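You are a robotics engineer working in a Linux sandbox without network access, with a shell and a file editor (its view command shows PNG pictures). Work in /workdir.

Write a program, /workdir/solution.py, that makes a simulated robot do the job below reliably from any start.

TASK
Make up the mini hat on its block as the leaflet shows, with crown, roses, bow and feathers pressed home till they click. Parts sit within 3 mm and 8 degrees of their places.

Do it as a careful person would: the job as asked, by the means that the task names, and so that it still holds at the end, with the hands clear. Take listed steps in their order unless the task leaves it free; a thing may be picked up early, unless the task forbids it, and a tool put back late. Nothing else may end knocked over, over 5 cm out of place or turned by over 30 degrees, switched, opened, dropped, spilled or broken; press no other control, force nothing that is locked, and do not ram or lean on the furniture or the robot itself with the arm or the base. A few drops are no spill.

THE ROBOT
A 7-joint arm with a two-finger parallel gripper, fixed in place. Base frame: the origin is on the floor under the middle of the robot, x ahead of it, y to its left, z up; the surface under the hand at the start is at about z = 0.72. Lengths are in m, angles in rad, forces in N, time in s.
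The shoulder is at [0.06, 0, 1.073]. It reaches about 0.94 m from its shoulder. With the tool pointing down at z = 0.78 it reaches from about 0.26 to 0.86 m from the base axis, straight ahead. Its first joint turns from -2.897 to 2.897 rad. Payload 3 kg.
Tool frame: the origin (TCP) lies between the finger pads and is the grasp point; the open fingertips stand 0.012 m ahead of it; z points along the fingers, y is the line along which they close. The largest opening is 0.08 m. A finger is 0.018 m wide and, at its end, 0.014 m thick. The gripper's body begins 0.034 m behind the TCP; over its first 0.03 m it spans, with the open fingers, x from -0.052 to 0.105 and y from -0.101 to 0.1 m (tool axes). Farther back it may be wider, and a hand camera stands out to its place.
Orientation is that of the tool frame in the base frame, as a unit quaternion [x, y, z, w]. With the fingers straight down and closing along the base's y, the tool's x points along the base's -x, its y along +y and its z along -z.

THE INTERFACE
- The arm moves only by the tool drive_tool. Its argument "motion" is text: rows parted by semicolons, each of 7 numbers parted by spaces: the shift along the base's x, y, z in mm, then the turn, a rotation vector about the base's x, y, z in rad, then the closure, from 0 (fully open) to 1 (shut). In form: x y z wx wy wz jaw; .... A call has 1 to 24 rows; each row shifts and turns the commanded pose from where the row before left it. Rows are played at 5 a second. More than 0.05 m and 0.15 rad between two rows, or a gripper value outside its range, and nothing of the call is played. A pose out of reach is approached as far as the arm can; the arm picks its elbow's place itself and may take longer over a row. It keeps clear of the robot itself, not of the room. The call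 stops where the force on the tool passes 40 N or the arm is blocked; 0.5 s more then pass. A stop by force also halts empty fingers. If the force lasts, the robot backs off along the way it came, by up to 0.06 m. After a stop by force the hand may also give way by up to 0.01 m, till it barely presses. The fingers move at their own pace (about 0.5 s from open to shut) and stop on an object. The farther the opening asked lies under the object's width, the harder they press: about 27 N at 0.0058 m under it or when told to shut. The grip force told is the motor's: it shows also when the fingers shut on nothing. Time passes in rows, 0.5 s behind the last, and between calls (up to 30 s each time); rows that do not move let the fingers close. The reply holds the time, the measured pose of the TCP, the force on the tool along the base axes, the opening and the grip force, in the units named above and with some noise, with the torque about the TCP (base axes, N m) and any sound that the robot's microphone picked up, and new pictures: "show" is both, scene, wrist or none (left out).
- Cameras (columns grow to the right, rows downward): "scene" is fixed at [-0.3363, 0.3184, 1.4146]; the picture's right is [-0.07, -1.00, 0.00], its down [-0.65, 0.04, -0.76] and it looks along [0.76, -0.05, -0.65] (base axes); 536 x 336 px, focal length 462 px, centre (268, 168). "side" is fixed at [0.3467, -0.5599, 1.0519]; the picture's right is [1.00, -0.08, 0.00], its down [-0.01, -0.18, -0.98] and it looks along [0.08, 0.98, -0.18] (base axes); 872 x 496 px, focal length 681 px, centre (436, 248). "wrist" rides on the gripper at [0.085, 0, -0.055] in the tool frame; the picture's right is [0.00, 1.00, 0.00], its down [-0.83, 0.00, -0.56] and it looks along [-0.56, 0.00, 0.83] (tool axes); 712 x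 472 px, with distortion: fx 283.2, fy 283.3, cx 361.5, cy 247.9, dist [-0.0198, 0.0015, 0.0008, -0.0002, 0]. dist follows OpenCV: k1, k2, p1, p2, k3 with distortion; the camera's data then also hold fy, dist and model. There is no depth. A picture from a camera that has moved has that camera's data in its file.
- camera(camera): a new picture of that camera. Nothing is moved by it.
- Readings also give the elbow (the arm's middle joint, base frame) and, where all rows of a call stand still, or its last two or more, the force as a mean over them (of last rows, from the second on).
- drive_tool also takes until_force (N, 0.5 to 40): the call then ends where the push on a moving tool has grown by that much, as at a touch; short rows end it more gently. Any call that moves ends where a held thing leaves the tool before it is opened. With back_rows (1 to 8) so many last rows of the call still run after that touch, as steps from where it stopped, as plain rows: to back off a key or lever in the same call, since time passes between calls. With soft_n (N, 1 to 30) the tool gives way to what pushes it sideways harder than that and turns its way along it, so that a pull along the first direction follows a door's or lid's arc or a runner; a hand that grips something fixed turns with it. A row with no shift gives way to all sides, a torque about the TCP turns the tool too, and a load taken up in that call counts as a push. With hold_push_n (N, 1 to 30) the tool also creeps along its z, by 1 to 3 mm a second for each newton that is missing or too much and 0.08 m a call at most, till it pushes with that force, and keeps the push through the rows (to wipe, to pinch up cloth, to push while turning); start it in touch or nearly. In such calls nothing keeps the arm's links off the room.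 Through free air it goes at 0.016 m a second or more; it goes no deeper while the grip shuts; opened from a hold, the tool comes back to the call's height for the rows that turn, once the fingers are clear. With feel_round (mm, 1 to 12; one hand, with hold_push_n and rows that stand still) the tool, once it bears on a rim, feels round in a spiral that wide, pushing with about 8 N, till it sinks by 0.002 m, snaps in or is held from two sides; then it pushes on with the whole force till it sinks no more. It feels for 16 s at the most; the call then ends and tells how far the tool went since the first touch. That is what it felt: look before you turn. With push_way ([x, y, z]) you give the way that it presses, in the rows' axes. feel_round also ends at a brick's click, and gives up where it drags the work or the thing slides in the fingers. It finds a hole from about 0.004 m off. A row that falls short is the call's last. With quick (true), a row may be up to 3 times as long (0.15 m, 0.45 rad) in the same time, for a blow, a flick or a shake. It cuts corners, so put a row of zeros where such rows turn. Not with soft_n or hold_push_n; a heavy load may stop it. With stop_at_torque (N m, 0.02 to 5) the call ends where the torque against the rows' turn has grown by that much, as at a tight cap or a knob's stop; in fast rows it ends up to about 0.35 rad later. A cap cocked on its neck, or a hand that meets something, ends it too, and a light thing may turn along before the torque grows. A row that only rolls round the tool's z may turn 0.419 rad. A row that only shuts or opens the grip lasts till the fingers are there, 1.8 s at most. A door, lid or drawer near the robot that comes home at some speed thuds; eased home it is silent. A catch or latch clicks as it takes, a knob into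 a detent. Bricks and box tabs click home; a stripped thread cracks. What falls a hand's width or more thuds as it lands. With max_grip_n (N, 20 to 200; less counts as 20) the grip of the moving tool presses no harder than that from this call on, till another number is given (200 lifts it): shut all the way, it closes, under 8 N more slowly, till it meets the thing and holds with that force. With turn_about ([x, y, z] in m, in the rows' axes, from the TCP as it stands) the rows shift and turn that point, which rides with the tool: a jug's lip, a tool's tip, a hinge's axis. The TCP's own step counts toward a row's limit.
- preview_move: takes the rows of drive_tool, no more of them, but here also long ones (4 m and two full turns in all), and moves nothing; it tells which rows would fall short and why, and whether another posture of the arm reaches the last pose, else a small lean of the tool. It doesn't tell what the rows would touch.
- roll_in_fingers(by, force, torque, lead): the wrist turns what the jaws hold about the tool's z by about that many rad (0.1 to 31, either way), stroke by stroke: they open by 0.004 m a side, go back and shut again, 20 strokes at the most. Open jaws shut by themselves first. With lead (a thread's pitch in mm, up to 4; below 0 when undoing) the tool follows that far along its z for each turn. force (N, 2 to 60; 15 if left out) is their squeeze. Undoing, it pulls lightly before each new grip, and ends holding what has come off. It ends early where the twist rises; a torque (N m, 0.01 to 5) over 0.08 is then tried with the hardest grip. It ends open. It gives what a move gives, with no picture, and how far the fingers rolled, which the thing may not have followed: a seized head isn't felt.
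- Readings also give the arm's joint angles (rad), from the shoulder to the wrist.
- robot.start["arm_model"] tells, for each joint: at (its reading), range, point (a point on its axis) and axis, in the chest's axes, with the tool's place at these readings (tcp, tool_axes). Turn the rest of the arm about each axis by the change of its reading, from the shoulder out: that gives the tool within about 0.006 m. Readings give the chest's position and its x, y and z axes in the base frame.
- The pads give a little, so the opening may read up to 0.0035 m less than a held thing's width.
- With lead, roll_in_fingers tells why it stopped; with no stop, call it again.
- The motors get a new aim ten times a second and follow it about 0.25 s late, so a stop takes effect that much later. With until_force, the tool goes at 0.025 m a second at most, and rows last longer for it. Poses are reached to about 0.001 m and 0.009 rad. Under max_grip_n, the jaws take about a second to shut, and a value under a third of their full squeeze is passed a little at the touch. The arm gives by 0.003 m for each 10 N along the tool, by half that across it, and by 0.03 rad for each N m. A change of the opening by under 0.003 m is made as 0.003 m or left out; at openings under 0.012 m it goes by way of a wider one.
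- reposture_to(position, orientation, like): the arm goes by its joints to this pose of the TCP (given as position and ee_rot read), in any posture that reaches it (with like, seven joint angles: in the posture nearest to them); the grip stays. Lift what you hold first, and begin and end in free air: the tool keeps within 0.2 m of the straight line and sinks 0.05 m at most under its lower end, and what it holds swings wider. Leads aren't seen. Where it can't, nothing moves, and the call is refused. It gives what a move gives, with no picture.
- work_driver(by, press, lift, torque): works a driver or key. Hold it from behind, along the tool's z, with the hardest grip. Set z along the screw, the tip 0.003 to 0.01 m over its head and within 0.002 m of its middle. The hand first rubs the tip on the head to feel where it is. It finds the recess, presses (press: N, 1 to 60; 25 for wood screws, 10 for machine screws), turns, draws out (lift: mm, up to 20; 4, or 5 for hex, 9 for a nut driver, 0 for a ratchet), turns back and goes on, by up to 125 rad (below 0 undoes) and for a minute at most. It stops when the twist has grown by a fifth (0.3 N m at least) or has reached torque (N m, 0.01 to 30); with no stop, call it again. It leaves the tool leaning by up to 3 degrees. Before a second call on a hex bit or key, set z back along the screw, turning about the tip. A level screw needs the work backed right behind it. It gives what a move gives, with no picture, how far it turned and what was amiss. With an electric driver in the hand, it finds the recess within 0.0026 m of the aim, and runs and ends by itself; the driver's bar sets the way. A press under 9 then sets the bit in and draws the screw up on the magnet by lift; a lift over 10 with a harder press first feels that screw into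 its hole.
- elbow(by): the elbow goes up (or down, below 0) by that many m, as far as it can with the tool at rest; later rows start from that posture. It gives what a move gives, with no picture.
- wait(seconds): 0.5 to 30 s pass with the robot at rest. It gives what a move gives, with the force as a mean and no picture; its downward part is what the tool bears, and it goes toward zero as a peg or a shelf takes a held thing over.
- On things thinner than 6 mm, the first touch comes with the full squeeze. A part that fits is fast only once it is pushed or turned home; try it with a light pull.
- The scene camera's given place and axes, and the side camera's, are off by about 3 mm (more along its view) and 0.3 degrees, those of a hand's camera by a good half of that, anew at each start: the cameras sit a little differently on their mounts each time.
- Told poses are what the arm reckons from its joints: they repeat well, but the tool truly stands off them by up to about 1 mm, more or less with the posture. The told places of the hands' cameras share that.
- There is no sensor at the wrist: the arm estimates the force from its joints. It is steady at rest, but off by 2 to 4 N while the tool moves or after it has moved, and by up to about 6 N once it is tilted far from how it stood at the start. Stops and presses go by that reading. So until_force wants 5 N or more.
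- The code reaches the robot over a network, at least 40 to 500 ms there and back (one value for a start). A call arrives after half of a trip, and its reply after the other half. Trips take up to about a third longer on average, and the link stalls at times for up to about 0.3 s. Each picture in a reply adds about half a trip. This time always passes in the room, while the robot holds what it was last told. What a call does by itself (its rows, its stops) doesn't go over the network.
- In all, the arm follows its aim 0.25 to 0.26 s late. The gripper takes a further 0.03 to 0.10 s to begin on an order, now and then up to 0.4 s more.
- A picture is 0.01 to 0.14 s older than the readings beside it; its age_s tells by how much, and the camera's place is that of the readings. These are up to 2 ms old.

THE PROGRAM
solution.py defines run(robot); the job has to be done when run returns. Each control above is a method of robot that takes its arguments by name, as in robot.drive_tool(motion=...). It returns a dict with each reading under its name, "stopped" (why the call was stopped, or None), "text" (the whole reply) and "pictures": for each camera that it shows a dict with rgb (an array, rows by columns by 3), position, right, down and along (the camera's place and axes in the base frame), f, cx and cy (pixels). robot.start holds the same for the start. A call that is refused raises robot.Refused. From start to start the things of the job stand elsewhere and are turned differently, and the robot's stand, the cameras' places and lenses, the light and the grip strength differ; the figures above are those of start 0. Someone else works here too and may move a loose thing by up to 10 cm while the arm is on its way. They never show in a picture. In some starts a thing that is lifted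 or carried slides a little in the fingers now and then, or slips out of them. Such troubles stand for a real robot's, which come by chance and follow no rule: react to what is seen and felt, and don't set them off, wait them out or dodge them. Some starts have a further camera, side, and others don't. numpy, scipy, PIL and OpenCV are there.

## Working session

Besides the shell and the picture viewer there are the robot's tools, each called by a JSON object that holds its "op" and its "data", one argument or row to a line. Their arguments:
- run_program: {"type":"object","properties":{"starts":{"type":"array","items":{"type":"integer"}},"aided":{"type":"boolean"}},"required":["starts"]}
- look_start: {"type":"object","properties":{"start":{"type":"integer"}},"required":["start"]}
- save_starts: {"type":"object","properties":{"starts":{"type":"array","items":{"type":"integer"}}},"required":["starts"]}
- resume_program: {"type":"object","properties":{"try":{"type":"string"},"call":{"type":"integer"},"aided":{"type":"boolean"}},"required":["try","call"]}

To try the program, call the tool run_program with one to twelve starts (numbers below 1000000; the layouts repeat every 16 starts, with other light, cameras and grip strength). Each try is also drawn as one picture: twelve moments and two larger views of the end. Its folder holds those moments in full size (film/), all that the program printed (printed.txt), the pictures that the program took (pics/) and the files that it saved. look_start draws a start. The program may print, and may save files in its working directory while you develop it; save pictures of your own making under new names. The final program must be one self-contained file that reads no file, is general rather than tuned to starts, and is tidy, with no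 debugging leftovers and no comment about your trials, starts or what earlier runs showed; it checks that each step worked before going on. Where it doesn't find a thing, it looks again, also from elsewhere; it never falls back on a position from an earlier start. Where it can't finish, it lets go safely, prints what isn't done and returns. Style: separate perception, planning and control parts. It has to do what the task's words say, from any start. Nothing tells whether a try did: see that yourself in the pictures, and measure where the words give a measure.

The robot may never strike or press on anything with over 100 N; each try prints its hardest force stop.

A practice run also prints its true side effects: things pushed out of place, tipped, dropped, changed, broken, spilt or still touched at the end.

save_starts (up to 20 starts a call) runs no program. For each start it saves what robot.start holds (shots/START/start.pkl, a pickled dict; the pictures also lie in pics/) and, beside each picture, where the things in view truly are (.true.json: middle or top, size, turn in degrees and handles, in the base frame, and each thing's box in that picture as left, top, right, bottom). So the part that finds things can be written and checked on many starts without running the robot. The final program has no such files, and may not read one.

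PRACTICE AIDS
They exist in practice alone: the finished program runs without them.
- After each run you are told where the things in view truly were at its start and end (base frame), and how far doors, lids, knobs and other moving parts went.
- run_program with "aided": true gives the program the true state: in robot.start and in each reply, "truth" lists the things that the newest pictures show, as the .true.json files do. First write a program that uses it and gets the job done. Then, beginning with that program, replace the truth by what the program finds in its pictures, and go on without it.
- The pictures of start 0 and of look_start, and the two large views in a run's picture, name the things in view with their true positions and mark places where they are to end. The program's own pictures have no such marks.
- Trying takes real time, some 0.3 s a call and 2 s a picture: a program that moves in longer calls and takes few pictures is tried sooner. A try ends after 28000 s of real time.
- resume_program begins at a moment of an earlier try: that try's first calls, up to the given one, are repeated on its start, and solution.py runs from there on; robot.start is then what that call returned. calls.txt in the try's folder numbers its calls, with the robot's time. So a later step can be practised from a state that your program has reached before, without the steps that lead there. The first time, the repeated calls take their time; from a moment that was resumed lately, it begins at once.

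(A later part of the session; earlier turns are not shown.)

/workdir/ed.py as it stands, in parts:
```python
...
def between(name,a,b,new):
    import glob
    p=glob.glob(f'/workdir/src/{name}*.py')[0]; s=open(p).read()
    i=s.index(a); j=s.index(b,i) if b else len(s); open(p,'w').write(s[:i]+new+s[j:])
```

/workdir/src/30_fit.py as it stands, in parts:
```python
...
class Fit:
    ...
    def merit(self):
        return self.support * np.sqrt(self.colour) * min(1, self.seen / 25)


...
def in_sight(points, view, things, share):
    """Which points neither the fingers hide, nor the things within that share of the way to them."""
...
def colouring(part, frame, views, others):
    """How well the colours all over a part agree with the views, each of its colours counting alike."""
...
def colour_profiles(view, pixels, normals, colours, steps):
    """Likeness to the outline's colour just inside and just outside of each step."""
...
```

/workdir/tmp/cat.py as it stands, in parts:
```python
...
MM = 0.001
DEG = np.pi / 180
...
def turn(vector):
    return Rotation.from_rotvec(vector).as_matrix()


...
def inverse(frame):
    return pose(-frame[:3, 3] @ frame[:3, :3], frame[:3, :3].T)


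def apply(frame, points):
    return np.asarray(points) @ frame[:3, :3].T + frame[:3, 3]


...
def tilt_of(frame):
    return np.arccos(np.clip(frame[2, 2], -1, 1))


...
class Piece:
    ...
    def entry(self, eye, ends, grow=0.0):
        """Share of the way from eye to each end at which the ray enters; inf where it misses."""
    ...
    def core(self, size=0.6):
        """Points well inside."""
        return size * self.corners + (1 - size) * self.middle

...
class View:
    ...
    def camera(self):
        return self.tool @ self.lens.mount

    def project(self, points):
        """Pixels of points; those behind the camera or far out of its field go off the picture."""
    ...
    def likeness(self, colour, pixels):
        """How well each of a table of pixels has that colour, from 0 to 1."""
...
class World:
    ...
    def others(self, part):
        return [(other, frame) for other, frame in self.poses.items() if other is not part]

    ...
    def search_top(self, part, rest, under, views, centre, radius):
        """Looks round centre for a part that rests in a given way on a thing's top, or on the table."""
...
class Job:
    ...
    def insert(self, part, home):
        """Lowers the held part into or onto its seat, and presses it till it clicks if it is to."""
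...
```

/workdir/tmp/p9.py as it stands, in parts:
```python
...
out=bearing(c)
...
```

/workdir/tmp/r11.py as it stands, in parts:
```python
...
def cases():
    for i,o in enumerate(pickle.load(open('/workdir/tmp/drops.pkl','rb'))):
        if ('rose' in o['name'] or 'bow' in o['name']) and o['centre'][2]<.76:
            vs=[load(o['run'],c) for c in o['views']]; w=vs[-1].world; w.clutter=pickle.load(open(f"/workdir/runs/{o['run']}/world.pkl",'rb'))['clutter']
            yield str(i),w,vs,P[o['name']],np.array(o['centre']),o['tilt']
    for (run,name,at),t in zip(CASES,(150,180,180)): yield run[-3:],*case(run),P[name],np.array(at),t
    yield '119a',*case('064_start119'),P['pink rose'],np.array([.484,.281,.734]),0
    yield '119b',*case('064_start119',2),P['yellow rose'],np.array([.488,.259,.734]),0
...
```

```bash
cd /workdir && cat src/60_control.py src/70_job.py
```

```text
# ======================================================================================
# Control
# ======================================================================================

class Arm:
    """Moves the hand. Each call starts from the measured pose, so that errors don't add up."""

    def __init__(self, robot):
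        self.robot, self.reply = robot, robot.start
        self.lens = calibrate(robot.start['pictures']['wrist'], self.gap)
        self.jaw = 0.0
        self.least_gap = 0.0    # under this gap the fingers have lost what they held
        self.clicked = False

    @property
    def tool(self):
        return pose(self.reply['position'], Rotation.from_quat(self.reply['ee_rot']).as_matrix())

    @property
    def gap(self):
        return self.reply['finger_gap']

    @property
    def holds(self):
        return self.least_gap > 0

    def motion(self, tools):
        rows = [(*(new - old)[:3, 3] / MM, *rotvec(new[:3, :3] @ old[:3, :3].T), self.jaw)
                for old, new in zip([self.tool, *tools], tools[:24])]
        return '; '.join(' '.join(f'{value:.5f}' for value in row) for row in rows)

    def play(self, tools, **options):
        """Drives through the poses; True if the call was stopped."""
        self.reply = self.robot.drive_tool(motion=self.motion(tools), **options)
        self.clicked |= 'snap' in str(self.reply.get('heard'))
        if self.gap < self.least_gap:
            self.least_gap = 0.0
            raise Trouble('it slipped out of the fingers')
        return bool(self.reply['stopped'])

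    def reaches(self, corners):
        tools = [tool for leg in zip([self.tool, *corners], corners) for tool in glide(*leg, 0.3, 0.7)]
        try:
            return 'would fall short' not in self.robot.preview_move(motion=self.motion(tools))
        except self.robot.Refused:
            return False

    def elbow_drift(self):
        """How far the elbow has swung off the line from shoulder to hand, as it does when the hand turns a lot."""
        return self.reply['joint angles'][2]

    def straighten(self):
        """Swings the elbow back in small steps, with the hand at rest."""
        with suppress(self.robot.Refused):
            for _ in range(5):
                back = np.clip(self.elbow_drift(), -0.5, 0.5)
                if abs(back) > 0.15:
                    like = np.array(self.reply['joint angles']) + (back, 0, -back, 0, 0, 0, 0)
                    self.reply = self.robot.reposture_to(position=list(self.reply['position']),
                                                         orientation=list(self.reply['ee_rot']), like=like.tolist())

    def move(self, goal, step=0.04):
        """Goes straight to a pose through free air."""
        for _ in range(4):
            if self.play(glide(self.tool, goal, step)):
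                raise Trouble('the hand was stopped on its way')
            if near(self.tool, goal, 2 * MM, 1.5 * DEG):
                return
        raise Trouble('a pose is out of reach')

    def lower(self, goal, force, step=2 * MM):
        """Goes over a pose and slowly down to it; True if it met that force on the way."""
        for _ in range(int((self.tool - goal)[2, 3] / (20 * step)) + 1):
            over = shifted(goal, UP * max((self.tool - goal)[2, 3] - step, 0))
            if self.play(glide(self.tool, over, 4 * MM) + glide(over, goal, step), until_force=force):
                return True
        return False

    def draw_up(self, height):
        """Goes slowly up; False if that takes force. A single stop may come from the friction of the joints."""
        goal = shifted(self.tool, UP * height)
        for _ in range(2):
            stopped = self.play(glide(self.tool, goal, 2 * MM), until_force=5)
            if not stopped or near(self.tool, goal, height / 2, np.inf):
                return True
        return False

    def work_in(self, force):
        """Circles under a light push till the held part slips into its place."""
        self.play([self.tool] * 3, hold_push_n=force, feel_round=4, push_way=[0, 0, -1])

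    def drag(self, shift):
        """Slides what lies under the fingertips along, under a light push."""
        self.play(glide(self.tool, shifted(self.tool, shift), 4 * MM), hold_push_n=6, push_way=[0, 0, -1])

    def set_gap(self, gap):
        """Takes effect with the next move."""
        self.jaw, self.least_gap = float(np.clip(1 - gap / 0.08, 0, 1)), 0.0

    def open(self, gap):
        self.set_gap(gap)
        self.play([self.tool] * 2)

    def close(self, width):
        """Shuts the fingers; True if they hold something of that width."""
        self.open(0.0)
        self.clicked = False
        if abs(self.gap - width) < 1.5 * MM + 0.15 * width:
            self.least_gap = 0.5 * self.gap
        return self.holds

    def view(self):
        self.play([self.tool], show='wrist')
        return View(self.reply['pictures']['wrist'], self.gap, self.lens)


# ======================================================================================
# The job
# ======================================================================================

ORDER = [BRIM, CROWN, BAND, *ROSES, BOW, *FEATHERS, PIN]


class Job:
    def __init__(self, robot):
        self.arm, self.world = Arm(robot), World()
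        scene = robot.start['pictures']['scene']
        self.middle = scene['position'] + scene['along'] * (TABLE_Z - scene['position'][2]) / scene['along'][2]
        self.held = None        # the part in the fingers
        self.handle = None
        self.in_hand = None     # its pose in the tool frame
        self.origin = None      # where it was taken from
        self.banned = []        # tool poses that didn't work
        self.leeway = 0.0       # grows while there seems to be no room for the hand

    def work(self):
        self.survey()
        if pin_gets_shut_in(self.world):
            self.attempt(self.stage, PIN)
        for part in ORDER:
            self.attempt(self.mount, part)
        self.withdraw()

    def attempt(self, step, part):
        """Repeats a step, from wherever the part has got to, till it has worked."""
        self.leeway = 0.0
        for _ in range(9):
            try:
                self.free_hand()
                return step(part)
            except Trouble as trouble:
                print(f'{part.name}: {trouble}')
        raise Hopeless(f'gave up on the {part.name}')

    def stand_down(self):
        """Leaves things safe when the job can't be finished."""
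        with suppress(Trouble, self.arm.robot.Refused):
            if self.arm.holds:
                self.set_down(self.origin)
        with suppress(Trouble, self.arm.robot.Refused):
            if self.held:
                self.release()
            self.withdraw()

    # ---- Moving about ----

    def space(self, part=None):
        return Space(self.world, part or self.held, self.banned, self.leeway)

    def travel(self, goal, gap=None):
        """Goes up, across and down; on the way across the fingers go to the gap."""
        boxes = [hand_boxes(self.arm.gap), hand_boxes(gap or self.arm.gap)]
        if self.held:
            boxes += [bounds(apply(self.in_hand, piece.corners)) for piece in self.held.pieces]
        up, over = self.space().route(self.arm.tool, goal, np.vstack(boxes))
        if not near(self.arm.tool, up, 2 * MM, np.inf):
            self.arm.move(up, 0.03)
        if gap:
            self.arm.set_gap(gap)
        self.arm.move(over, 0.03 if self.held else 0.045)
        if not near(over, goal, MM, np.inf):
            self.arm.move(goal, 0.02)

    def rise(self, height):
        self.arm.move(shifted(self.arm.tool, UP * height), 0.015)

    def withdraw(self):
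        """Goes up clear of things, as far as the arm can."""
        with suppress(Trouble):
            self.rise(np.clip(SURVEY_Z - self.arm.tool[2, 3], 0, 0.1))

    def straighten(self):
        if abs(self.arm.elbow_drift()) > 0.3:
            self.withdraw()
            self.arm.straighten()

    # ---- Looking ----

    def survey(self):
        """Looks the table over from two arcs, and closely at the rack and at doubtful finds."""
        arm, world, views = self.arm, self.world, []
        arm.move(shifted(arm.tool, UP * max(0.0, SURVEY_Z - arm.tool[2, 3])))
        for tool in survey_stations(self.middle, arm.tool):
            self.straighten()
            if arm.reaches([tool]):
                arm.move(tool, 0.045)
                views.append(arm.view())
        world.map_table(views, self.middle)
        if RACK in world.poses:
            close_views = self.look_round(apply(world.poses[RACK], RACK.middle), 4)
            world.confirm(RACK, close_views)
            views += close_views
        world.add_small_parts(views, self.middle)
        for part in list(world.hunches):
            if not self.look_for(part, [world.hunches.pop(part)], 2):
                world.poses.pop(part, None)
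        for part in (CROWN, BAND, PIN):
            if part not in world.poses:
                self.look_for(part, blind_spots(world, views), 2)

    def look_round(self, target, count, part=None):
        views = []
        self.straighten()
        for tool in self.space(part).viewpoints(target):
            if len(views) < count and self.arm.reaches([tool]):
                with suppress(Trouble):
                    self.travel(tool)
                    views.append(self.arm.view())
        return views

    def look_for(self, part, places, count):
        """Looks at one place after the other, and straight at a doubtful find, till the part is found."""
        def found_at(place):
            views = self.look_round(place, count, part)
            return bool(views) and self.world.find_again(part, views, place)

        hunches = self.world.hunches
        for place in places:
            hunches.pop(part, None)
            if found_at(place) or part in hunches and found_at(hunches.pop(part)):
                return True
        return False

    def find(self, part):
        """Looks for a part that isn't where it was thought to be, from more and more places."""
        poses = self.world.poses
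        places = [apply(poses[thing], thing.middle) for thing in (part, RACK, BLOCK) if thing in poses]
        if self.look_for(part, [np.minimum(place, (1, 1, TABLE_Z + 0.05)) for place in places], 3):
            return
        self.survey()
        if part not in self.world.poses and not self.look_for(part, search_places(self.middle), 2):
            raise Hopeless(f'the {part.name} is nowhere to be seen')

    # ---- Handling ----

    def plan(self, part, goals, seating):
        """The best transfer that the arm can follow; None if there is none."""
        self.straighten()
        for _ in range(12):
            transfer = best_transfer(part, self.world.poses[part], goals, self.space(part), seating)
            if transfer is None:
                return None
            grasp, release = self.world.poses[part] @ transfer.grip, transfer.goal @ transfer.grip
            way = [shifted(tool, UP * rise) for tool in (grasp, release) for rise in (0.1, 0, 0.1)]
            if self.arm.reaches(way):
                return transfer
            self.banned.append(release if self.arm.reaches(way[:3]) else grasp)
        return None

    def take(self, part, transfer):
        """Picks a part up; False if a close look shows that it lies elsewhere than was planned for."""
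        arm, world, handle = self.arm, self.world, transfer.handle
        planned = world.poses[part]
        self.travel(shifted(planned @ transfer.grip, UP * HOVER), open_gap(handle))
        if not world.confirm(part, [arm.view()]):
            self.find(part)
            if not near(planned, world.poses[part], 3 * MM, 8 * DEG):
                return False
            self.travel(shifted(planned @ transfer.grip, UP * HOVER), open_gap(handle))
        grasp = world.poses[part] @ transfer.grip
        if (not near(planned, world.poses[part], 8 * MM, 12 * DEG)
                or np.isinf(self.space(part).cost(grasp, open_gap(handle)))):
            return False
        arm.move(shifted(grasp, UP * (HOVER - 0.01)))
        touched = arm.lower(shifted(grasp, UP * 4 * MM), 7, 4 * MM) or arm.lower(grasp, 7, MM)
        if touched and not near(arm.tool, grasp, 2.5 * MM, np.inf):
            self.banned.append(grasp)
            self.rise(HOVER)
            raise Trouble('the fingers met something on the way down')
        self.held, self.handle, self.origin = part, handle, world.poses[part]
        self.in_hand = inverse(arm.tool) @ self.origin
        self.in_hand[1, 3] -= apply(self.in_hand, handle.middle)[1]
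        if not arm.close(handle.width):
            raise Trouble('the fingers missed it')
        if part in TRIMMINGS and not arm.draw_up(0.01):
            self.banned.append(grasp)
            arm.lower(grasp, 7)
            raise Trouble('its stem is jammed')
        arm.move(shifted(grasp, UP * 0.03), 0.015)
        if self.check_hold(arm.view()) > 7 * MM:
            raise Trouble('it has slid in the fingers')
        return True

    def check_hold(self, view):
        """Sights the held part; gives how far it has slid."""
        before, self.in_hand = self.in_hand, held_pose(self.held, self.in_hand, self.handle, view)
        self.world.poses[self.held] = view.tool @ self.in_hand
        return np.linalg.norm(apply(self.in_hand - before, self.handle.middle))

    def release(self):
        arm, part, tool = self.arm, self.held, self.arm.tool
        self.world.poses[part], self.held = tool @ self.in_hand, None
        arm.open(max(open_gap(self.handle) if part is CROWN else release_gap(self.handle), arm.gap + 4 * MM))
        if part is CROWN and abs((inverse(tool) @ arm.tool)[1, 3]) > 2 * MM:
            # The hand is drawn aside: a pad clings, and is stripped off downward.
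            arm.lower(shifted(arm.tool, -UP * 0.011), 30)
        if part in FEATHERS and tilt_of(self.world.poses[part]) < 45 * DEG and not self.handle.seats:
            arm.move(arm.tool @ pose((0, 0, -0.016)), 8 * MM)   # out from under the vane
        self.rise(HOVER)

    def set_down(self, goal):
        arm, part, hole = self.arm, self.held, self.world.hole_at(goal)
        if not near(arm.tool, goal @ inverse(self.in_hand), 3 * MM, 5 * DEG):
            self.travel(shifted(goal @ inverse(self.in_hand), UP * 0.025))
            if hole is not None and part in TRIMMINGS:
                self.check_hold(arm.view())
                at_mouth = shifted(goal, UP * (hole[2] + part.lead - goal[2, 3]))
                goal = shifted(goal, self.find_hole(at_mouth @ inverse(self.in_hand), feel=True))
            arm.lower(goal @ inverse(self.in_hand), 6, 3 * MM)
        self.release()

    def free_hand(self):
        """After a trouble: what the hand still holds goes back to where it came from, and is looked for afresh."""
        part = self.held
        if self.arm.holds:
            self.set_down(self.origin)
        elif part:
            self.release()
        if part:
            self.find(part)

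    def drag_out(self, feather):
        """Drags a fallen feather that the fingers can't get round into the open, if there is a way."""
        for tool, shift in islice(self.space(feather).drags(feather), 10):
            if self.arm.reaches([shifted(tool, UP * 0.1), tool, shifted(tool, shift)]):
                self.travel(shifted(tool, UP * 0.02), MM)
                self.arm.lower(shifted(tool, -UP * 4 * MM), 5, 1.5 * MM)
                self.arm.drag(shift)
                self.world.poses[feather] = shifted(self.world.poses[feather], shift)
                return self.rise(HOVER)

    def stage(self, part):
        """Lays a part down where it can be taken up the right way for its seat."""
        for _ in range(4):
            if part not in self.world.poses:
                self.find(part)
            transfer = (self.plan(part, hole_goals(part, self.world), False)
                        or self.plan(part, staging_goals(part, self.world, self.banned), False))
            if transfer is None:
                self.banned.clear()
                if part in FEATHERS and 85 < tilt_of(self.world.poses[part]) / DEG < 105:
                    self.drag_out(part)
                self.leeway += 2.5 * MM
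                self.find(part)
                raise Trouble('the hand has no way to take it')
            if self.take(part, transfer):
                self.set_down(transfer.goal)
                if part in TRIMMINGS or not self.world.confirm(part, [self.arm.view()]):
                    self.find(part)
                return
        raise Trouble('it keeps turning up elsewhere')

    def mount(self, part):
        for _ in range(6):
            for thing in (seat_of(part)[0], part):
                if thing not in self.world.poses:
                    self.find(thing)
            transfer = self.plan(part, seat_goals(part, self.world), True)
            if transfer is None:
                self.stage(part)
            elif self.take(part, transfer):
                self.put_on(part)
                self.release()
                return self.check_seat(part)
        raise Trouble('it keeps turning up elsewhere')

    def check_seat(self, part):
        world = self.world
        if world.confirm_seated(part, [self.arm.view()]):
            return
        if world.confirm_seated(part, self.look_round(apply(world.poses[part], part.middle), 3, part)):
            return
        if not self.arm.clicked:
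            raise Trouble('it does not sit in its place')
        world.seated.append(part)

    def put_on(self, part):
        """Brings the held part home, with a fresh look after each miss."""
        for _ in range(1 if part is PIN else 3):    # a pin that has missed may have turned in the fingers
            seat = self.line_up(part)
            try:
                return self.insert(part, seat @ inverse(self.in_hand))
            except Missed as miss:
                print(f'{part.name}: {miss}')
                self.rise(max(0.0, (seat - self.arm.tool @ self.in_hand)[2, 3] + part.lead + 0.016))
        raise Trouble('it does not go home')

    def line_up(self, part):
        """Brings the held part over its seat and sights both; gives the pose that the part is to reach."""
        base = seat_of(part)[0]
        for _ in range(4):
            goal, _ = best_goal(self.space(), self.handle, inverse(self.in_hand), seat_goals(part, self.world))
            if goal is None:
                raise Trouble('it cannot reach its seat as it is held')
            seat, tool = inverse(self.world.poses[base]) @ goal, goal @ inverse(self.in_hand)
            peek = -38 * MM * unit(tool[:3, 0] * (1, 1, 0)) * (part is BRIM)
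            self.travel(shifted(tool, UP * (part.lead + 0.016) + peek))
            view = self.arm.view()
            self.check_hold(view)
            if not self.world.confirm(base, [view]):
                self.set_down(self.origin)
                self.find(base)
                raise Trouble('the hat has been moved')
            goal = self.world.poses[base] @ seat
            if near(goal @ inverse(self.in_hand), tool, 4 * MM, 5 * DEG):
                return goal
        raise Trouble('it keeps sliding in the fingers')

    def insert(self, part, home):
        """Lowers the held part into or onto its seat, and presses it till it clicks if it is to."""
        def short_by(height):
            return not arm.clicked and arm.tool[2, 3] > home[2, 3] + height

        arm = self.arm
        arm.clicked = False
        if part is PIN or part in TRIMMINGS:
            home = shifted(home, self.find_hole(shifted(home, UP * (part.lead - part.drop))))
        else:
            arm.move(shifted(home, UP * (part.lead + 6 * MM)))
        for force in (7,) if part is PIN else (7, 9, 12):
            if short_by(0 if force == 7 else 2.5 * MM):
                arm.lower(shifted(home, -UP * MM), force, 3 * MM)
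        if short_by(2.5 * MM) and part is not PIN:
            arm.work_in(15)
        for force in (8, 15, 22, 30):
            if part.clicks and not arm.clicked:
                arm.lower(shifted(arm.tool, -UP * (4 + 0.4 * force) * MM), force)
        if part.clicks and not arm.clicked:
            raise Missed('it did not click')
        if short_by(part.lead / 2):
            raise Missed('it sticks half way')

    def find_hole(self, mouth, feel=False):
        """Probes about a tool pose that should have the tip at a hole's mouth; gives the shift at which it has."""
        arm, misses = self.arm, []
        for count in range(12):
            tool = shifted(mouth, next_probe(mouth, misses))
            arm.lower(shifted(tool, UP * ((arm.tool - tool)[2, 3] - (4 if misses else 10) * MM)), 5, 4 * MM)
            arm.lower(shifted(tool, -UP * 6.5 * MM), 5, 1.5 * MM)
            if feel and count % 4 == 1 and (arm.tool - mouth)[2, 3] > -4 * MM:
                arm.work_in(8)
            shift = (arm.tool - mouth)[:3, 3]
            if arm.clicked or shift[2] < -4 * MM:
                return shift * (1, 1, 0)
            misses.append(shift)
            self.rise(8 * MM)
        raise Missed('its tip did not find the hole')


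def run(robot):
    job = Job(robot)
    try:
        job.work()
        print('The hat is made up.')
    except (Trouble, Hopeless, robot.Refused) as trouble:
        job.stand_down()
        print(f'Stopped: {trouble}. Not done:', ', '.join(part.name for part in ORDER if part not in job.world.seated))
```

```bash
cd /workdir && cat src/00_head.py src/10_models.py; cat tmp/r11.py tmp/r6.py src/t_inject4.py
```

```text
"""Makes up the mini hat on its block, in the order of the leaflet.

Sections: poses and part models, perception, planning, control, the job.
Lengths are in m, angles in rad, poses are 4x4 matrices in the base frame.
"""
import copy
from contextlib import suppress
from dataclasses import dataclass, field
from itertools import islice, product

import cv2
import numpy as np
from scipy.ndimage import gaussian_filter1d, minimum_filter1d
from scipy.spatial import ConvexHull, cKDTree
from scipy.spatial.transform import Rotation

MM = 0.001
DEG = np.pi / 180
TABLE_Z = 0.72
UP = np.array([0.0, 0.0, 1.0])
SHOULDER = np.array([0.06, 0.0, 1.073])
FINGERS_DOWN = np.diag([-1.0, 1.0, -1.0])


class Trouble(Exception):
    """A step did not work out."""


class Missed(Trouble):
    """The held part has not gone into its place."""


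class Hopeless(Exception):
    """Trying again would not help."""


# ======================================================================================
# Poses
# ======================================================================================

def turn(vector):
    return Rotation.from_rotvec(vector).as_matrix()


def rotvec(matrix):
    return Rotation.from_matrix(matrix).as_rotvec()


def pose(position=(0, 0, 0), axes=None):
    result = np.eye(4)
    result[:3, 3] = position
    if axes is not None:
        result[:3, :3] = axes
    return result


def upright(position, yaw=0.0):
    return pose(position, turn(UP * yaw))


def inverse(frame):
    return pose(-frame[:3, 3] @ frame[:3, :3], frame[:3, :3].T)


def apply(frame, points):
    return np.asarray(points) @ frame[:3, :3].T + frame[:3, 3]


def shifted(frame, shift):
    return pose(frame[:3, 3] + shift, frame[:3, :3])


def unit(vector):
    return vector / np.maximum(np.linalg.norm(vector, axis=-1, keepdims=True), 1e-12)


def heading(angle):
    return np.array([np.cos(angle), np.sin(angle), 0.0])


def wrap(angle, low=-np.pi):
    return (angle - low) % (2 * np.pi) + low


def swing(start, end):
    """Rotation vector of the shortest turn from one direction to another."""
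    normal = np.cross(start, end)
    return unit(normal) * np.arctan2(np.linalg.norm(normal), start @ end)


def near(frame, other, distance, angle):
    return (np.linalg.norm((frame - other)[:3, 3]) < distance
            and np.linalg.norm(rotvec(frame[:3, :3] @ other[:3, :3].T)) < angle)


def yaw_of(frame):
    axes = turn(swing(frame[:3, 2], UP)) @ frame[:3, :3]
    return np.arctan2(axes[1, 0], axes[0, 0])


def tilt_of(frame):
    return np.arccos(np.clip(frame[2, 2], -1, 1))


def bearing(point):
    """Direction from the shoulder to a point, seen from above."""
    return np.arctan2(point[1] - SHOULDER[1], point[0] - SHOULDER[0])


def tool_axes(yaw, lean=(0, 0, 0)):
    """Fingers down, turned by yaw about the vertical, then leaned by a rotation vector."""
    return turn(lean) @ turn(UP * yaw) @ FINGERS_DOWN


def tool_angles(tool):
    """Inverse of tool_axes; the yaw is unwrapped to the range that the last joint covers."""
    lean = swing(-UP, tool[:3, 2])
    axes = turn(-lean) @ tool[:3, :3] @ FINGERS_DOWN
    outward = bearing(tool[:3, 3])
    return outward + wrap(np.arctan2(axes[1, 0], axes[0, 0]) - outward, -2.355), lean


def glide(start, end, step, turn_step=0.135):
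    """Tool poses after start up to end: a straight line that turns the way the wrist can."""
    (yaw0, lean0), (yaw1, lean1) = tool_angles(start), tool_angles(end)
    shift = end[:3, 3] - start[:3, 3]
    angle = np.hypot(yaw1 - yaw0, np.linalg.norm(lean1 - lean0))
    count = int(max(1, np.ceil(np.linalg.norm(shift) / step), np.ceil(angle / turn_step)))
    return [pose(start[:3, 3] + shift * s, tool_axes(yaw0 + (yaw1 - yaw0) * s, lean0 + (lean1 - lean0) * s))
            for s in np.arange(1, count + 1) / count]


# ======================================================================================
# Shapes of the parts and of the hand (given in mm, kept in m)
# ======================================================================================

class Piece:
    """A convex solid of one colour."""

    def __init__(self, colour, corners):
        self.colour = colour
        self.corners = np.array(corners, float) * MM
        self.hull = ConvexHull(self.corners)
        self.planes = np.unique(self.hull.equations.round(6), axis=0)
        self.middle = self.corners.mean(0)
        self.radius = np.linalg.norm(self.corners - self.middle, axis=1).max()

    def entry(self, eye, ends, grow=0.0):
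        """Share of the way from eye to each end at which the ray enters; inf where it misses."""
        result = np.full(len(ends), np.inf)
        close = np.linalg.norm(np.cross(unit(ends - eye), self.middle - eye), axis=1) < self.radius + 2 * grow
        height = self.planes[:, :3] @ eye + self.planes[:, 3] - grow
        rate = (ends[close] - eye) @ self.planes[:, :3].T + 1e-15
        crossing = -height / rate
        enter = np.where(rate < 0, crossing, 0).max(1)
        result[close] = np.where(enter < np.where(rate > 0, crossing, np.inf).min(1), enter, np.inf)
        return result

    def core(self, size=0.6):
        """Points well inside."""
        return size * self.corners + (1 - size) * self.middle

    def skin(self, spacing):
        """Points spread over the surface."""
        faces = self.corners[self.hull.simplices]
        areas = np.linalg.norm(np.cross(faces[:, 1] - faces[:, 0], faces[:, 2] - faces[:, 0]), axis=1) / 2
        faces = np.repeat(faces, np.ceil(5 * areas / spacing ** 2).astype(int), axis=0)
        weights = np.random.default_rng(0).dirichlet((1, 1, 1), len(faces))
        return np.vstack([self.corners, np.einsum('ij,ijk->ik', weights, faces)])


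@dataclass
class Handle:
    """A place where the fingers can close on a part."""
    middle: tuple
    width: float
    spins: range = range(0, 360, 15)    # the closing lines that it offers, in degrees from the part's y
    skew: int = 0       # for a part that lies on its side: degrees by which the closing line is off square to it
    slant: int = 0      # degrees by which the fingers had better be pitched
    cost: float = 0.0
    seats: bool = True  # False if it only serves to lay the part down another way

    def __post_init__(self):
        self.middle, self.width = np.array(self.middle) * MM, self.width * MM


@dataclass(eq=False)
class Part:
    name: str
    pieces: list
    rings: list = field(default_factory=list)   # circles on top faces: x, y, z, radius
    handles: list = field(default_factory=list)
    rests: tuple = ((0, 0),)                    # ways of lying, the usual one first: leans about x and y in degrees
    period: float = 0.0                         # turn about z that leaves it unchanged; 0 if round
    lead: float = 0.0                           # how far it travels into or onto its seat
    drop: float = 0.0                           # how much of that it slides by its own weight
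    clicks: bool = False

    def __post_init__(self):
        self.rests = [turn(np.array([*leans, 0]) * DEG) for leans in self.rests]
        self.corners = np.vstack([piece.corners for piece in self.pieces])
        self.middle = (self.corners.min(0) + self.corners.max(0)) / 2
        self.radius = np.linalg.norm(self.corners - self.middle, axis=1).max()
        spacing = 2.5 * MM if self.radius < 0.06 else 4 * MM
        self.skin = thinned(np.vstack([piece.skin(spacing) for piece in self.pieces]), spacing)


def thinned(points, spacing):
    """The first point of each cell of a grid."""
    return points[np.unique(np.floor(points / spacing), axis=0, return_index=True)[1]]


def circle(x, y, z, radius, count):
    angles = np.arange(count) * 2 * np.pi / count
    return np.c_[x + radius * np.cos(angles), y + radius * np.sin(angles), np.full(count, z)]


def lathe(colour, profile, x=0.0, y=0.0):
    sides = int(np.clip(8 * np.sqrt(max(radius for radius, _ in profile)), 12, 72))
    return Piece(colour, np.vstack([circle(x, y, z, radius, sides) for radius, z in profile]))


def box(colour, xs, ys, zs):
    return Piece(colour, [(x, y, z) for x in xs for y in ys for z in zs])


def tube(colour, inner, outer, height, count=24):
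    angles = np.arange(count + 1) * 2 * np.pi / count
    return [Piece(colour, [heading(a) * r + UP * z for a in ends for r in (inner, outer) for z in (0, height)])
            for ends in zip(angles, angles[1:])]


def stem():
    return lathe('green', [(1.2, -9), (1.8, -8), (1.8, 0)])


def make_rose(colour):
    bloom = lathe(colour, [(8.4, 3.8), (12.6, 7), (13.7, 14), (11.3, 16.8), (4.5, 19)])
    by_the_flats = Handle((0, 0, 11), 27, range(15, 360, 30))
    by_the_corners = Handle((0, 0, 11), 27, range(0, 360, 30), cost=0.3)
    return Part(colour + ' rose', [bloom, lathe('green', [(4.5, 0), (8.4, 3.8)]), stem()],
                handles=[by_the_flats, by_the_corners],
                rests=((0, 0), (0, 52), (0, 90), (0, 105), (0, 180)), lead=9 * MM, clicks=True)


def make_bow():
    sections = [(4, 2.9, 4.8, 12.4), (14, 5.5, 2.5, 16.6), (16.6, 4, 4.1, 16.1)]
    wings = [Piece('blue', [(side * x, y, z) for x, half, *zs in sections for y in (-half, half) for z in zs])
             for side in (-1, 1)]
    knot = lathe('blue', [(4, 0), (5.6, 3), (5.6, 13), (4, 16.3)])
    by_the_wings = [Handle((0, y, 10), 33, (90, 270), cost=1, seats=False) for y in (-2, 2)]
    return Part('bow', [knot, *wings, stem()], handles=[Handle((0, 0, 9), 12, (0, 180)), *by_the_wings],
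                rests=((0, 0), (0, 38), (90, 0), (0, 90), (105, 0), (0, 180)), period=np.pi, lead=9 * MM, clicks=True)


def make_feather(name):
    blades = [[(-2.5, 16), (2.2, 16), (-6.5, 30), (6.5, 30), (-8.2, 48), (13.6, 48)],
              [(-8.2, 48), (13.6, 48), (-6.3, 64), (20, 64), (0.7, 73), (22.8, 73), (8.7, 78), (21, 78), (16.5, 79.3)]]
    vane = [Piece('vane', [(x, y, z) for x, z in blade for y in (-0.2, 0.2)]) for blade in blades]
    ferrule = lathe('brass', [(5.5, 0), (5.5, 11.5), (5.2, 14.3), (3, 16.2)])
    by_the_vane = [Handle((3, 0, 52), 3, (0, 180)), Handle((5, 0, 62), 3, (0, 180), cost=0.4)]
    by_the_ferrule = [Handle((0, y, 11), 11, (90, 270) if y else range(0, 360, 15), cost=1 if y else 1.3, seats=False)
                      for y in (-2, 2, 0)]
    return Part(name, [ferrule, *vane, stem()], handles=by_the_vane + by_the_ferrule,
                rests=((94, 0), (-94, 0), (0, 77)), period=2 * np.pi, lead=9 * MM, clicks=True)


SOCKETS = {name: heading(angle * DEG)[:2] * 52 for name, angle in (
    ('red rose', 195), ('pink rose', 245), ('yellow rose', 295), ('bow', 345),
    ('left feather', 145), ('right feather', 35))}
RACK_HOLES = [(x, y, 44) for x in (-30, 30) for y in (-90, -30, 30, 90)]

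BLOCK = Part('block', [lathe('brown', [(62, 20.7), (62, 28)]), lathe('black', [(61.5, 0), (61.5, 8.4)]),
                       lathe('brown', [(17.5, 28), (17.5, 49), (12.5, 58)])], rings=[(0, 0, 58.1, 3.28)])
RACK = Part('rack', [box('wood', (-55, 55), (-115, 115), (0, 44))], period=np.pi)
BRIM = Part('brim', [lathe('straw', [(75.3, 3.4), (75.3, 3.6)]), lathe('any', [(80, 0), (80, 3.4)]),
                     lathe('straw', [(22, 3.5), (22, 15), (20.5, 18.4)]),
                     *[lathe('green', [(5.45, 3.5), (5.45, 14.3)], *at) for at in SOCKETS.values()]],
            rings=[(0, 0, 18.4, 18.1), *[(*at, 14.3, 2.37) for at in SOCKETS.values()]],
            handles=[Handle((0, 0, 11), 44),
                     *[Handle((*at, 11.5), 11, cost=1.5, seats=False) for at in SOCKETS.values()]],
            period=2 * np.pi, lead=30 * MM)
# Pads that are upright on the crown's thin wall can wedge in it, so it is held aslant.
CROWN = Part('crown', [lathe('straw', [(25.5, 0), (25.5, 42.2), (22.2, 46)])],
             rings=[(0, 0, 46.1, 4.5), (0, 0, 46.1, 2.0)], handles=[Handle((0, 0, 31), 51, slant=18)],
             rests=((0, 0), (0, 90), (0, 180)), lead=26.5 * MM, clicks=True)
BAND = Part('band', tube('purple', 26.65, 29.3, 13.3), handles=[Handle((0, 0, 7), 58.5)], lead=45 * MM)
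PIN = Part('pin', [lathe('pearl', [(4, -10), (6.3, -6), (7.5, -1), (7.3, 2.5), (5.8, 6.5), (3.5, 9), (1, 10)]),
                   lathe('steel', [(0.6, -45), (1.25, -44), (1.25, -10)])],
           handles=[Handle((0, 0, 0), 15 + abs(skew) / 80, range(0, 360, 6), skew,
                           cost=(skew / 40) ** 2, seats=not skew)
                    for skew in (0, 20, -20, 38, -38, 52, -52, 63, -63, 72, -72, 79, -79)],
           rests=((0, 81.5),), lead=35 * MM, drop=5 * MM)
ROSES = [make_rose(colour) for colour in ('red', 'pink', 'yellow')]
BOW = make_bow()
FEATHERS = [make_feather(name) for name in ('left feather', 'right feather')]
TRIMMINGS = [*ROSES, BOW, *FEATHERS]


def seat_of(part):
    """The thing that a part goes on, and the part's pose there."""
    if part is BRIM:
        return BLOCK, pose(UP * 28 * MM)
    if part is PIN:
        return CROWN, pose(UP * 56 * MM)
    if part in TRIMMINGS:
        return BRIM, pose(np.array([*SOCKETS[part.name], 14.3]) * MM)
    return BRIM, pose(UP * (3.5 if part is CROWN else 4) * MM)


def finger_boxes(gap):
    """Lowest and highest corners of the boxes round both fingers, in tool axes."""
    inner = gap / 2 / MM
    right = [((-9.5, inner, -8), (9.5, inner + 15.5, 12.5)), ((-11, inner + 1, -34), (11, inner + 27, -8))]
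    left = [((low[0], -high[1], low[2]), (high[0], -low[1], high[2])) for low, high in right]
    return np.array(right + left) * MM


BODY_BOXES = np.array([((-22, -102, -60), (22, 102, -34)), ((-29, -104, -130), (29, 104, -60)),
                       ((-52, -22, -100), (-22, 22, -47)), ((22, -17, -110), (108, 17, -48)),
                       ((-60, -60, -290), (60, 60, -110))]) * MM
import sys; sys.path.insert(0,'/workdir'); sys.path.insert(0,'/workdir/tmp')
from r6 import *
def cases():
    for i,o in enumerate(pickle.load(open('/workdir/tmp/drops.pkl','rb'))):
        if ('rose' in o['name'] or 'bow' in o['name']) and o['centre'][2]<.76:
            vs=[load(o['run'],c) for c in o['views']]; w=vs[-1].world; w.clutter=pickle.load(open(f"/workdir/runs/{o['run']}/world.pkl",'rb'))['clutter']
            yield str(i),w,vs,P[o['name']],np.array(o['centre']),o['tilt']
    for (run,name,at),t in zip(CASES,(150,180,180)): yield run[-3:],*case(run),P[name],np.array(at),t
    yield '119a',*case('064_start119'),P['pink rose'],np.array([.484,.281,.734]),0
    yield '119b',*case('064_start119',2),P['yellow rose'],np.array([.488,.259,.734]),0
if __name__=='__main__':
  for name,w,vs,p,at,t in cases():
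    O=w.others(p); out=[]
    for rest in p.rests+[turn((0,150*DEG,0))]:
        f=w.search_top(p,rest,None,vs,at,.06); a=colouring(p,f.pose,vs,O) if f.merit() else {}
        out.append('t%d m%.2f %s'%(round(tilt_of(f.pose)/DEG),f.merit(),' '.join('%.2f/%d'%(np.mean(x),len(x)/10) for x in a.values())))
    print(name,p.name[:3],t,'|',' | '.join(out),flush=True)
import sys; sys.path.insert(0,'/workdir')
from dev import *
CASES=(('064_start114','pink rose',(.373,.378,.737)),('064_start122','yellow rose',(.326,.348,.734)),('064_start240','pink rose',(.48,.21,.734)))
def case(run,nth=1):
    drop=[int(l.split()[0][1:]) for l in open(f'/workdir/runs/{run}/log.txt').read().split('!! DROP')[nth].split('\n') if l.startswith('   #')][0]
    vs=[load(run,c) for c in [c for c in calls(run) if c>drop][:3]]; w=vs[-1].world
    w0=world_of(int(run[9:])%16); w.clutter=w0.clutter; w.on_table=w0.on_table
    return w,vs
if __name__=='__main__':
  for run,name,at in CASES:
    w,vs=case(run); p=P[name]; c=apply(w.poses[p],p.middle); c[2]=.77
    print(run,'clutter dist',cKDTree(w.clutter[:,:2]).query(at[:2])[0])
    for rest in p.rests:
        f=w.search_top(p,rest,None,vs,c,.2); print('  t%d'%(tilt_of(pose(axes=rest))/DEG),(apply(f.pose,p.middle)*1000).round(),'m%.2f s%.2f c%.2f n%d'%(f.merit(),f.support,f.colour,f.seen))
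    T=resting(p,p.rests[-1],0,at); f=fit(p,T,vs,spread(2,2),w.others(p)); print('  direct',(apply(f.pose,p.middle)*1000).round(),'m%.2f s%.2f c%.2f n%d'%(f.merit(),f.support,f.colour,f.seen))
    for v in vs:
        px=v.project(apply(f.pose,circle(0,0,8,10,8)*MM)); l=np.log(sample(cv2.GaussianBlur(v.image,(0,0),.9),px[None])[0]+4); t=l[:,::2]-l[:,1:2]-v.lens.white
        print('    hue',(np.arctan2(t[:,1],t[:,0])/DEG).round(),'sat',np.hypot(*t.T),'like',v.likeness(p.pieces[0].colour,px[None])[0])

_state['cap'] = 1900
_move, _plan = Arm.move, {}
def _dropping_move(arm, goal, step=0.04):
    j = _state['job']; part = j.held
    if 'rng' not in _plan and BLOCK in j.world.poses:
        rng = _plan['rng'] = np.random.default_rng(int(abs(j.world.poses[BLOCK][0, 3]) * 1e7))
        _plan['victims'] = {ROSES[rng.integers(3)], [*ROSES, BOW, BOW][rng.integers(5)]}
    if part in _plan.get('victims', ()) and arm.holds and np.linalg.norm((goal - arm.tool)[:2, 3]) > 0.05:
        _plan['victims'].remove(part)
        way = glide(arm.tool, goal, 0.01); f = _plan['rng'].uniform(0, 1)
        with suppress(Trouble): _move(arm, way[int(f * len(way))], step)
        _say('!! DROP', part.name, 'at %.2f' % f, _t(arm.tool))
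        arm.robot.drive_tool(motion=';'.join(['0 0 0 0 0 0 %.3f' % max(0, 1 - (arm.gap + 0.008) / 0.08)] * 3))
        arm.play([arm.tool] * 4)
    return _move(arm, goal, step)
Arm.move = _dropping_move
```

```bash
cd /workdir && cat ed.py && cat > tmp/e30.py <<'EOF'
from ed import *
between('30', 'def colouring(', 'def colour_profiles(', '''def colouring(part, frame, views, others):
    """How well the colours all over a part agree with the views."""
    inner, agreement = np.vstack([piece.core(0.85) for piece in part.pieces] + [part.skin]), [0.0]
    for view in views:
        eye = apply(inverse(frame), view.camera[:3, 3])
        points = inner[in_sight(apply(frame, inner), view, others, 0.97)]
        entries = np.array([piece.entry(eye, points) for piece in part.pieces])
        for index, piece in enumerate(part.pieces):
            foremost = (entries.argmin(0) == index) & np.isfinite(piece.entry(eye, points, -0.5 * MM))
            if foremost.any():
                pixels = np.unique(view.project(apply(frame, points[foremost])).round(), axis=0)
                agreement.extend(view.likeness(piece.colour, pixels[None])[0])
    return np.mean(agreement)


''')
EOF
PYTHONPATH=. python tmp/e30.py && sed -n '/def colouring/,/def colour_profiles/p' src/30_fit.py && ./mk.sh && cat > tmp/r12.py <<'EOF'
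import sys; sys.path.insert(0,'/workdir'); sys.path.insert(0,'/workdir/tmp')
from r11 import *
for name,w,vs,p,at,t in cases():
    O=w.others(p); out=[]
    for rest in p.rests+[turn((0,150*DEG,0))]:
        f=w.search_top(p,rest,None,vs,at,.06); a=colouring(p,f.pose,vs,O) if f.merit() else 0
        out.append('t%d m%.2f s%.2f c%.2f a%.2f'%(round(tilt_of(f.pose)/DEG),f.merit(),f.support,f.colour,a))
    print(name,p.name[:3],round(t),'|',' | '.join(out),flush=True)
EOF
time python tmp/r12.py
```

```text
def sub(name,*pairs):
    import glob
    p=glob.glob(f'/workdir/src/{name}*.py')[0]; s=open(p).read()
    for a,b in zip(pairs[::2],pairs[1::2]):
        assert s.count(a)==1,(s.count(a),a); s=s.replace(a,b)
    open(p,'w').write(s)
def between(name,a,b,new):
    import glob
    p=glob.glob(f'/workdir/src/{name}*.py')[0]; s=open(p).read()
    i=s.index(a); j=s.index(b,i) if b else len(s); open(p,'w').write(s[:i]+new+s[j:])
def colouring(part, frame, views, others):
    """How well the colours all over a part agree with the views."""
    inner, agreement = np.vstack([piece.core(0.85) for piece in part.pieces] + [part.skin]), [0.0]
    for view in views:
        eye = apply(inverse(frame), view.camera[:3, 3])
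        points = inner[in_sight(apply(frame, inner), view, others, 0.97)]
        entries = np.array([piece.entry(eye, points) for piece in part.pieces])
        for index, piece in enumerate(part.pieces):
            foremost = (entries.argmin(0) == index) & np.isfinite(piece.entry(eye, points, -0.5 * MM))
            if foremost.any():
                pixels = np.unique(view.project(apply(frame, points[foremost])).round(), axis=0)
                agreement.extend(view.likeness(piece.colour, pixels[None])[0])
    return np.mean(agreement)


def colour_profiles(view, pixels, normals, colours, steps):
0 pin 0 | t0 m0.62 s0.63 c1.00 a0.99 | t52 m0.36 s0.44 c0.66 a0.85 | t90 m0.41 s0.53 c0.59 a0.80 | t105 m0.38 s0.51 c0.55 a0.76 | t180 m0.25 s0.41 c0.37 a0.37 | t150 m0.31 s0.51 c0.37 a0.35
2 red 52 | t0 m0.24 s0.36 c0.44 a0.58 | t52 m0.59 s0.69 c0.75 a0.79 | t90 m0.29 s0.46 c0.41 a0.61 | t105 m0.28 s0.45 c0.38 a0.62 | t180 m0.21 s0.39 c0.30 a0.27 | t150 m0.27 s0.46 c0.34 a0.38
7 yel 0 | t0 m0.66 s0.69 c0.92 a0.94 | t52 m0.36 s0.48 c0.56 a0.74 | t90 m0.34 s0.51 c0.45 a0.60 | t105 m0.38 s0.53 c0.53 a0.71 | t180 m0.22 s0.37 c0.37 a0.38 | t150 m0.30 s0.48 c0.38 a0.35
8 red 90 | t0 m0.19 s0.30 c0.40 a0.50 | t52 m0.31 s0.46 c0.46 a0.67 | t90 m0.68 s0.80 c0.72 a0.79 | t105 m0.48 s0.61 c0.61 a0.77 | t180 m0.19 s0.37 c0.27 a0.29 | t150 m0.19 s0.38 c0.25 a0.33
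9 bow 90 | t0 m0.28 s0.37 c0.57 a0.72 | t38 m0.35 s0.42 c0.68 a0.83 | t90 m0.67 s0.69 c0.94 a0.95 | t90 m0.28 s0.41 c0.45 a0.65 | t105 m0.57 s0.59 c0.91 a0.94 | t180 m0.40 s0.45 c0.78 a0.91 | t150 m0.30 s0.38 c0.64 a0.79
11 pin 0 | t0 m0.64 s0.64 c1.00 a0.99 | t52 m0.41 s0.49 c0.71 a0.89 | t90 m0.41 s0.53 c0.61 a0.81 | t105 m0.38 s0.49 c0.58 a0.78 | t180 m0.26 s0.42 c0.40 a0.42 | t150 m0.32 s0.50 c0.42 a0.47
15 red 0 | t0 m0.73 s0.77 c0.91 a0.93 | t52 m0.34 s0.45 c0.58 a0.77 | t90 m0.33 s0.50 c0.45 a0.60 | t105 m0.33 s0.51 c0.41 a0.57 | t180 m0.22 s0.36 c0.37 a0.38 | t150 m0.32 s0.52 c0.37 a0.35
16 bow 90 | t0 m0.21 s0.31 c0.47 a0.60 | t38 m0.26 s0.34 c0.59 a0.64 | t90 m0.22 s0.32 c0.47 a0.62 | t90 m0.70 s0.75 c0.86 a0.92 | t105 m0.23 s0.35 c0.42 a0.57 | t180 m0.21 s0.33 c0.43 a0.53 | t150 m0.24 s0.34 c0.50 a0.67
17 bow 0 | t0 m0.78 s0.81 c0.93 a0.97 | t38 m0.35 s0.41 c0.76 a0.87 | t90 m0.28 s0.39 c0.51 a0.63 | t90 m0.35 s0.47 c0.55 a0.76 | t105 m0.25 s0.34 c0.54 a0.65 | t180 m0.29 s0.39 c0.55 a0.73 | t150 m0.38 s0.45 c0.72 a0.84
18 red 90 | t0 m0.19 s0.30 c0.41 a0.50 | t52 m0.33 s0.49 c0.46 a0.59 | t90 m0.67 s0.76 c0.77 a0.80 | t105 m0.45 s0.57 c0.61 a0.76 | t180 m0.20 s0.36 c0.32 a0.40 | t150 m0.23 s0.38 c0.37 a0.50
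19 yel 52 | t0 m0.35 s0.44 c0.64 a0.72 | t52 m0.62 s0.68 c0.83 a0.93 | t90 m0.46 s0.58 c0.61 a0.82 | t105 m0.42 s0.55 c0.60 a0.78 | t180 m0.37 s0.55 c0.45 a0.53 | t150 m0.43 s0.60 c0.51 a0.58
23 bow 0 | t0 m0.76 s0.79 c0.93 a0.97 | t38 m0.35 s0.40 c0.75 a0.87 | t90 m0.27 s0.36 c0.55 a0.65 | t90 m0.28 s0.39 c0.52 a0.76 | t105 m0.24 s0.36 c0.46 a0.63 | t180 m0.27 s0.37 c0.54 a0.70 | t150 m0.35 s0.42 c0.68 a0.85
26 red 180 | t0 m0.18 s0.32 c0.32 a0.28 | t52 m0.28 s0.43 c0.41 a0.31 | t90 m0.27 s0.44 c0.38 a0.30 | t105 m0.23 s0.36 c0.39 a0.38 | t180 m0.44 s0.61 c0.52 a0.59 | t150 m0.32 s0.47 c0.44 a0.41
27 yel 0 | t0 m0.64 s0.65 c0.97 a0.96 | t52 m0.36 s0.46 c0.61 a0.82 | t90 m0.37 s0.49 c0.56 a0.80 | t105 m0.34 s0.50 c0.48 a0.60 | t180 m0.28 s0.46 c0.38 a0.41 | t150 m0.31 s0.50 c0.38 a0.43
29 red 0 | t0 m0.63 s0.69 c0.83 a0.91 | t52 m0.33 s0.45 c0.54 a0.73 | t90 m0.33 s0.47 c0.51 a0.73 | t105 m0.29 s0.42 c0.48 a0.67 | t180 m0.20 s0.34 c0.36 a0.36 | t150 m0.26 s0.42 c0.37 a0.33
31 bow 90 | t0 m0.36 s0.43 c0.70 a0.84 | t38 m0.37 s0.42 c0.78 a0.88 | t90 m0.59 s0.62 c0.92 a0.94 | t90 m0.30 s0.39 c0.60 a0.72 | t105 m0.60 s0.65 c0.86 a0.94 | t180 m0.38 s0.43 c0.79 a0.91 | t150 m0.37 s0.45 c0.69 a0.85
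114 pin 150 | t0 m0.36 s0.48 c0.55 a0.33 | t52 m0.55 s0.69 c0.65 a0.46 | t90 m0.44 s0.62 c0.51 a0.45 | t105 m0.42 s0.62 c0.46 a0.41 | t180 m0.33 s0.44 c0.55 a0.55 | t150 m0.58 s0.67 c0.74 a0.80
122 yel 180 | t0 m0.24 s0.35 c0.44 a0.36 | t52 m0.51 s0.57 c0.80 a0.54 | t90 m0.44 s0.54 c0.66 a0.50 | t105 m0.27 s0.46 c0.35 a0.35 | t180 m0.64 s0.72 c0.78 a0.80 | t150 m0.51 s0.62 c0.69 a0.56
240 pin 180 | t0 m0.21 s0.30 c0.49 a0.34 | t52 m0.38 s0.47 c0.65 a0.42 | t90 m0.27 s0.37 c0.51 a0.46 | t105 m0.33 s0.50 c0.45 a0.32 | t180 m0.36 s0.44 c0.67 a0.72 | t150 m0.36 s0.45 c0.63 a0.56
119a pin 0 | t0 m0.61 s0.61 c1.00 a0.99 | t52 m0.39 s0.46 c0.73 a0.89 | t90 m0.36 s0.50 c0.53 a0.72 | t105 m0.34 s0.45 c0.58 a0.79 | t180 m0.26 s0.40 c0.41 a0.45 | t150 m0.31 s0.45 c0.47 a0.58
119b yel 0 | t0 m0.70 s0.71 c0.97 a0.96 | t52 m0.37 s0.49 c0.59 a0.80 | t90 m0.36 s0.52 c0.47 a0.68 | t105 m0.33 s0.46 c0.51 a0.72 | t180 m0.28 s0.45 c0.38 a0.41 | t150 m0.32 s0.50 c0.41 a0.42
real	1m19.273s
user	1m19.032s
sys	0m0.400s
```

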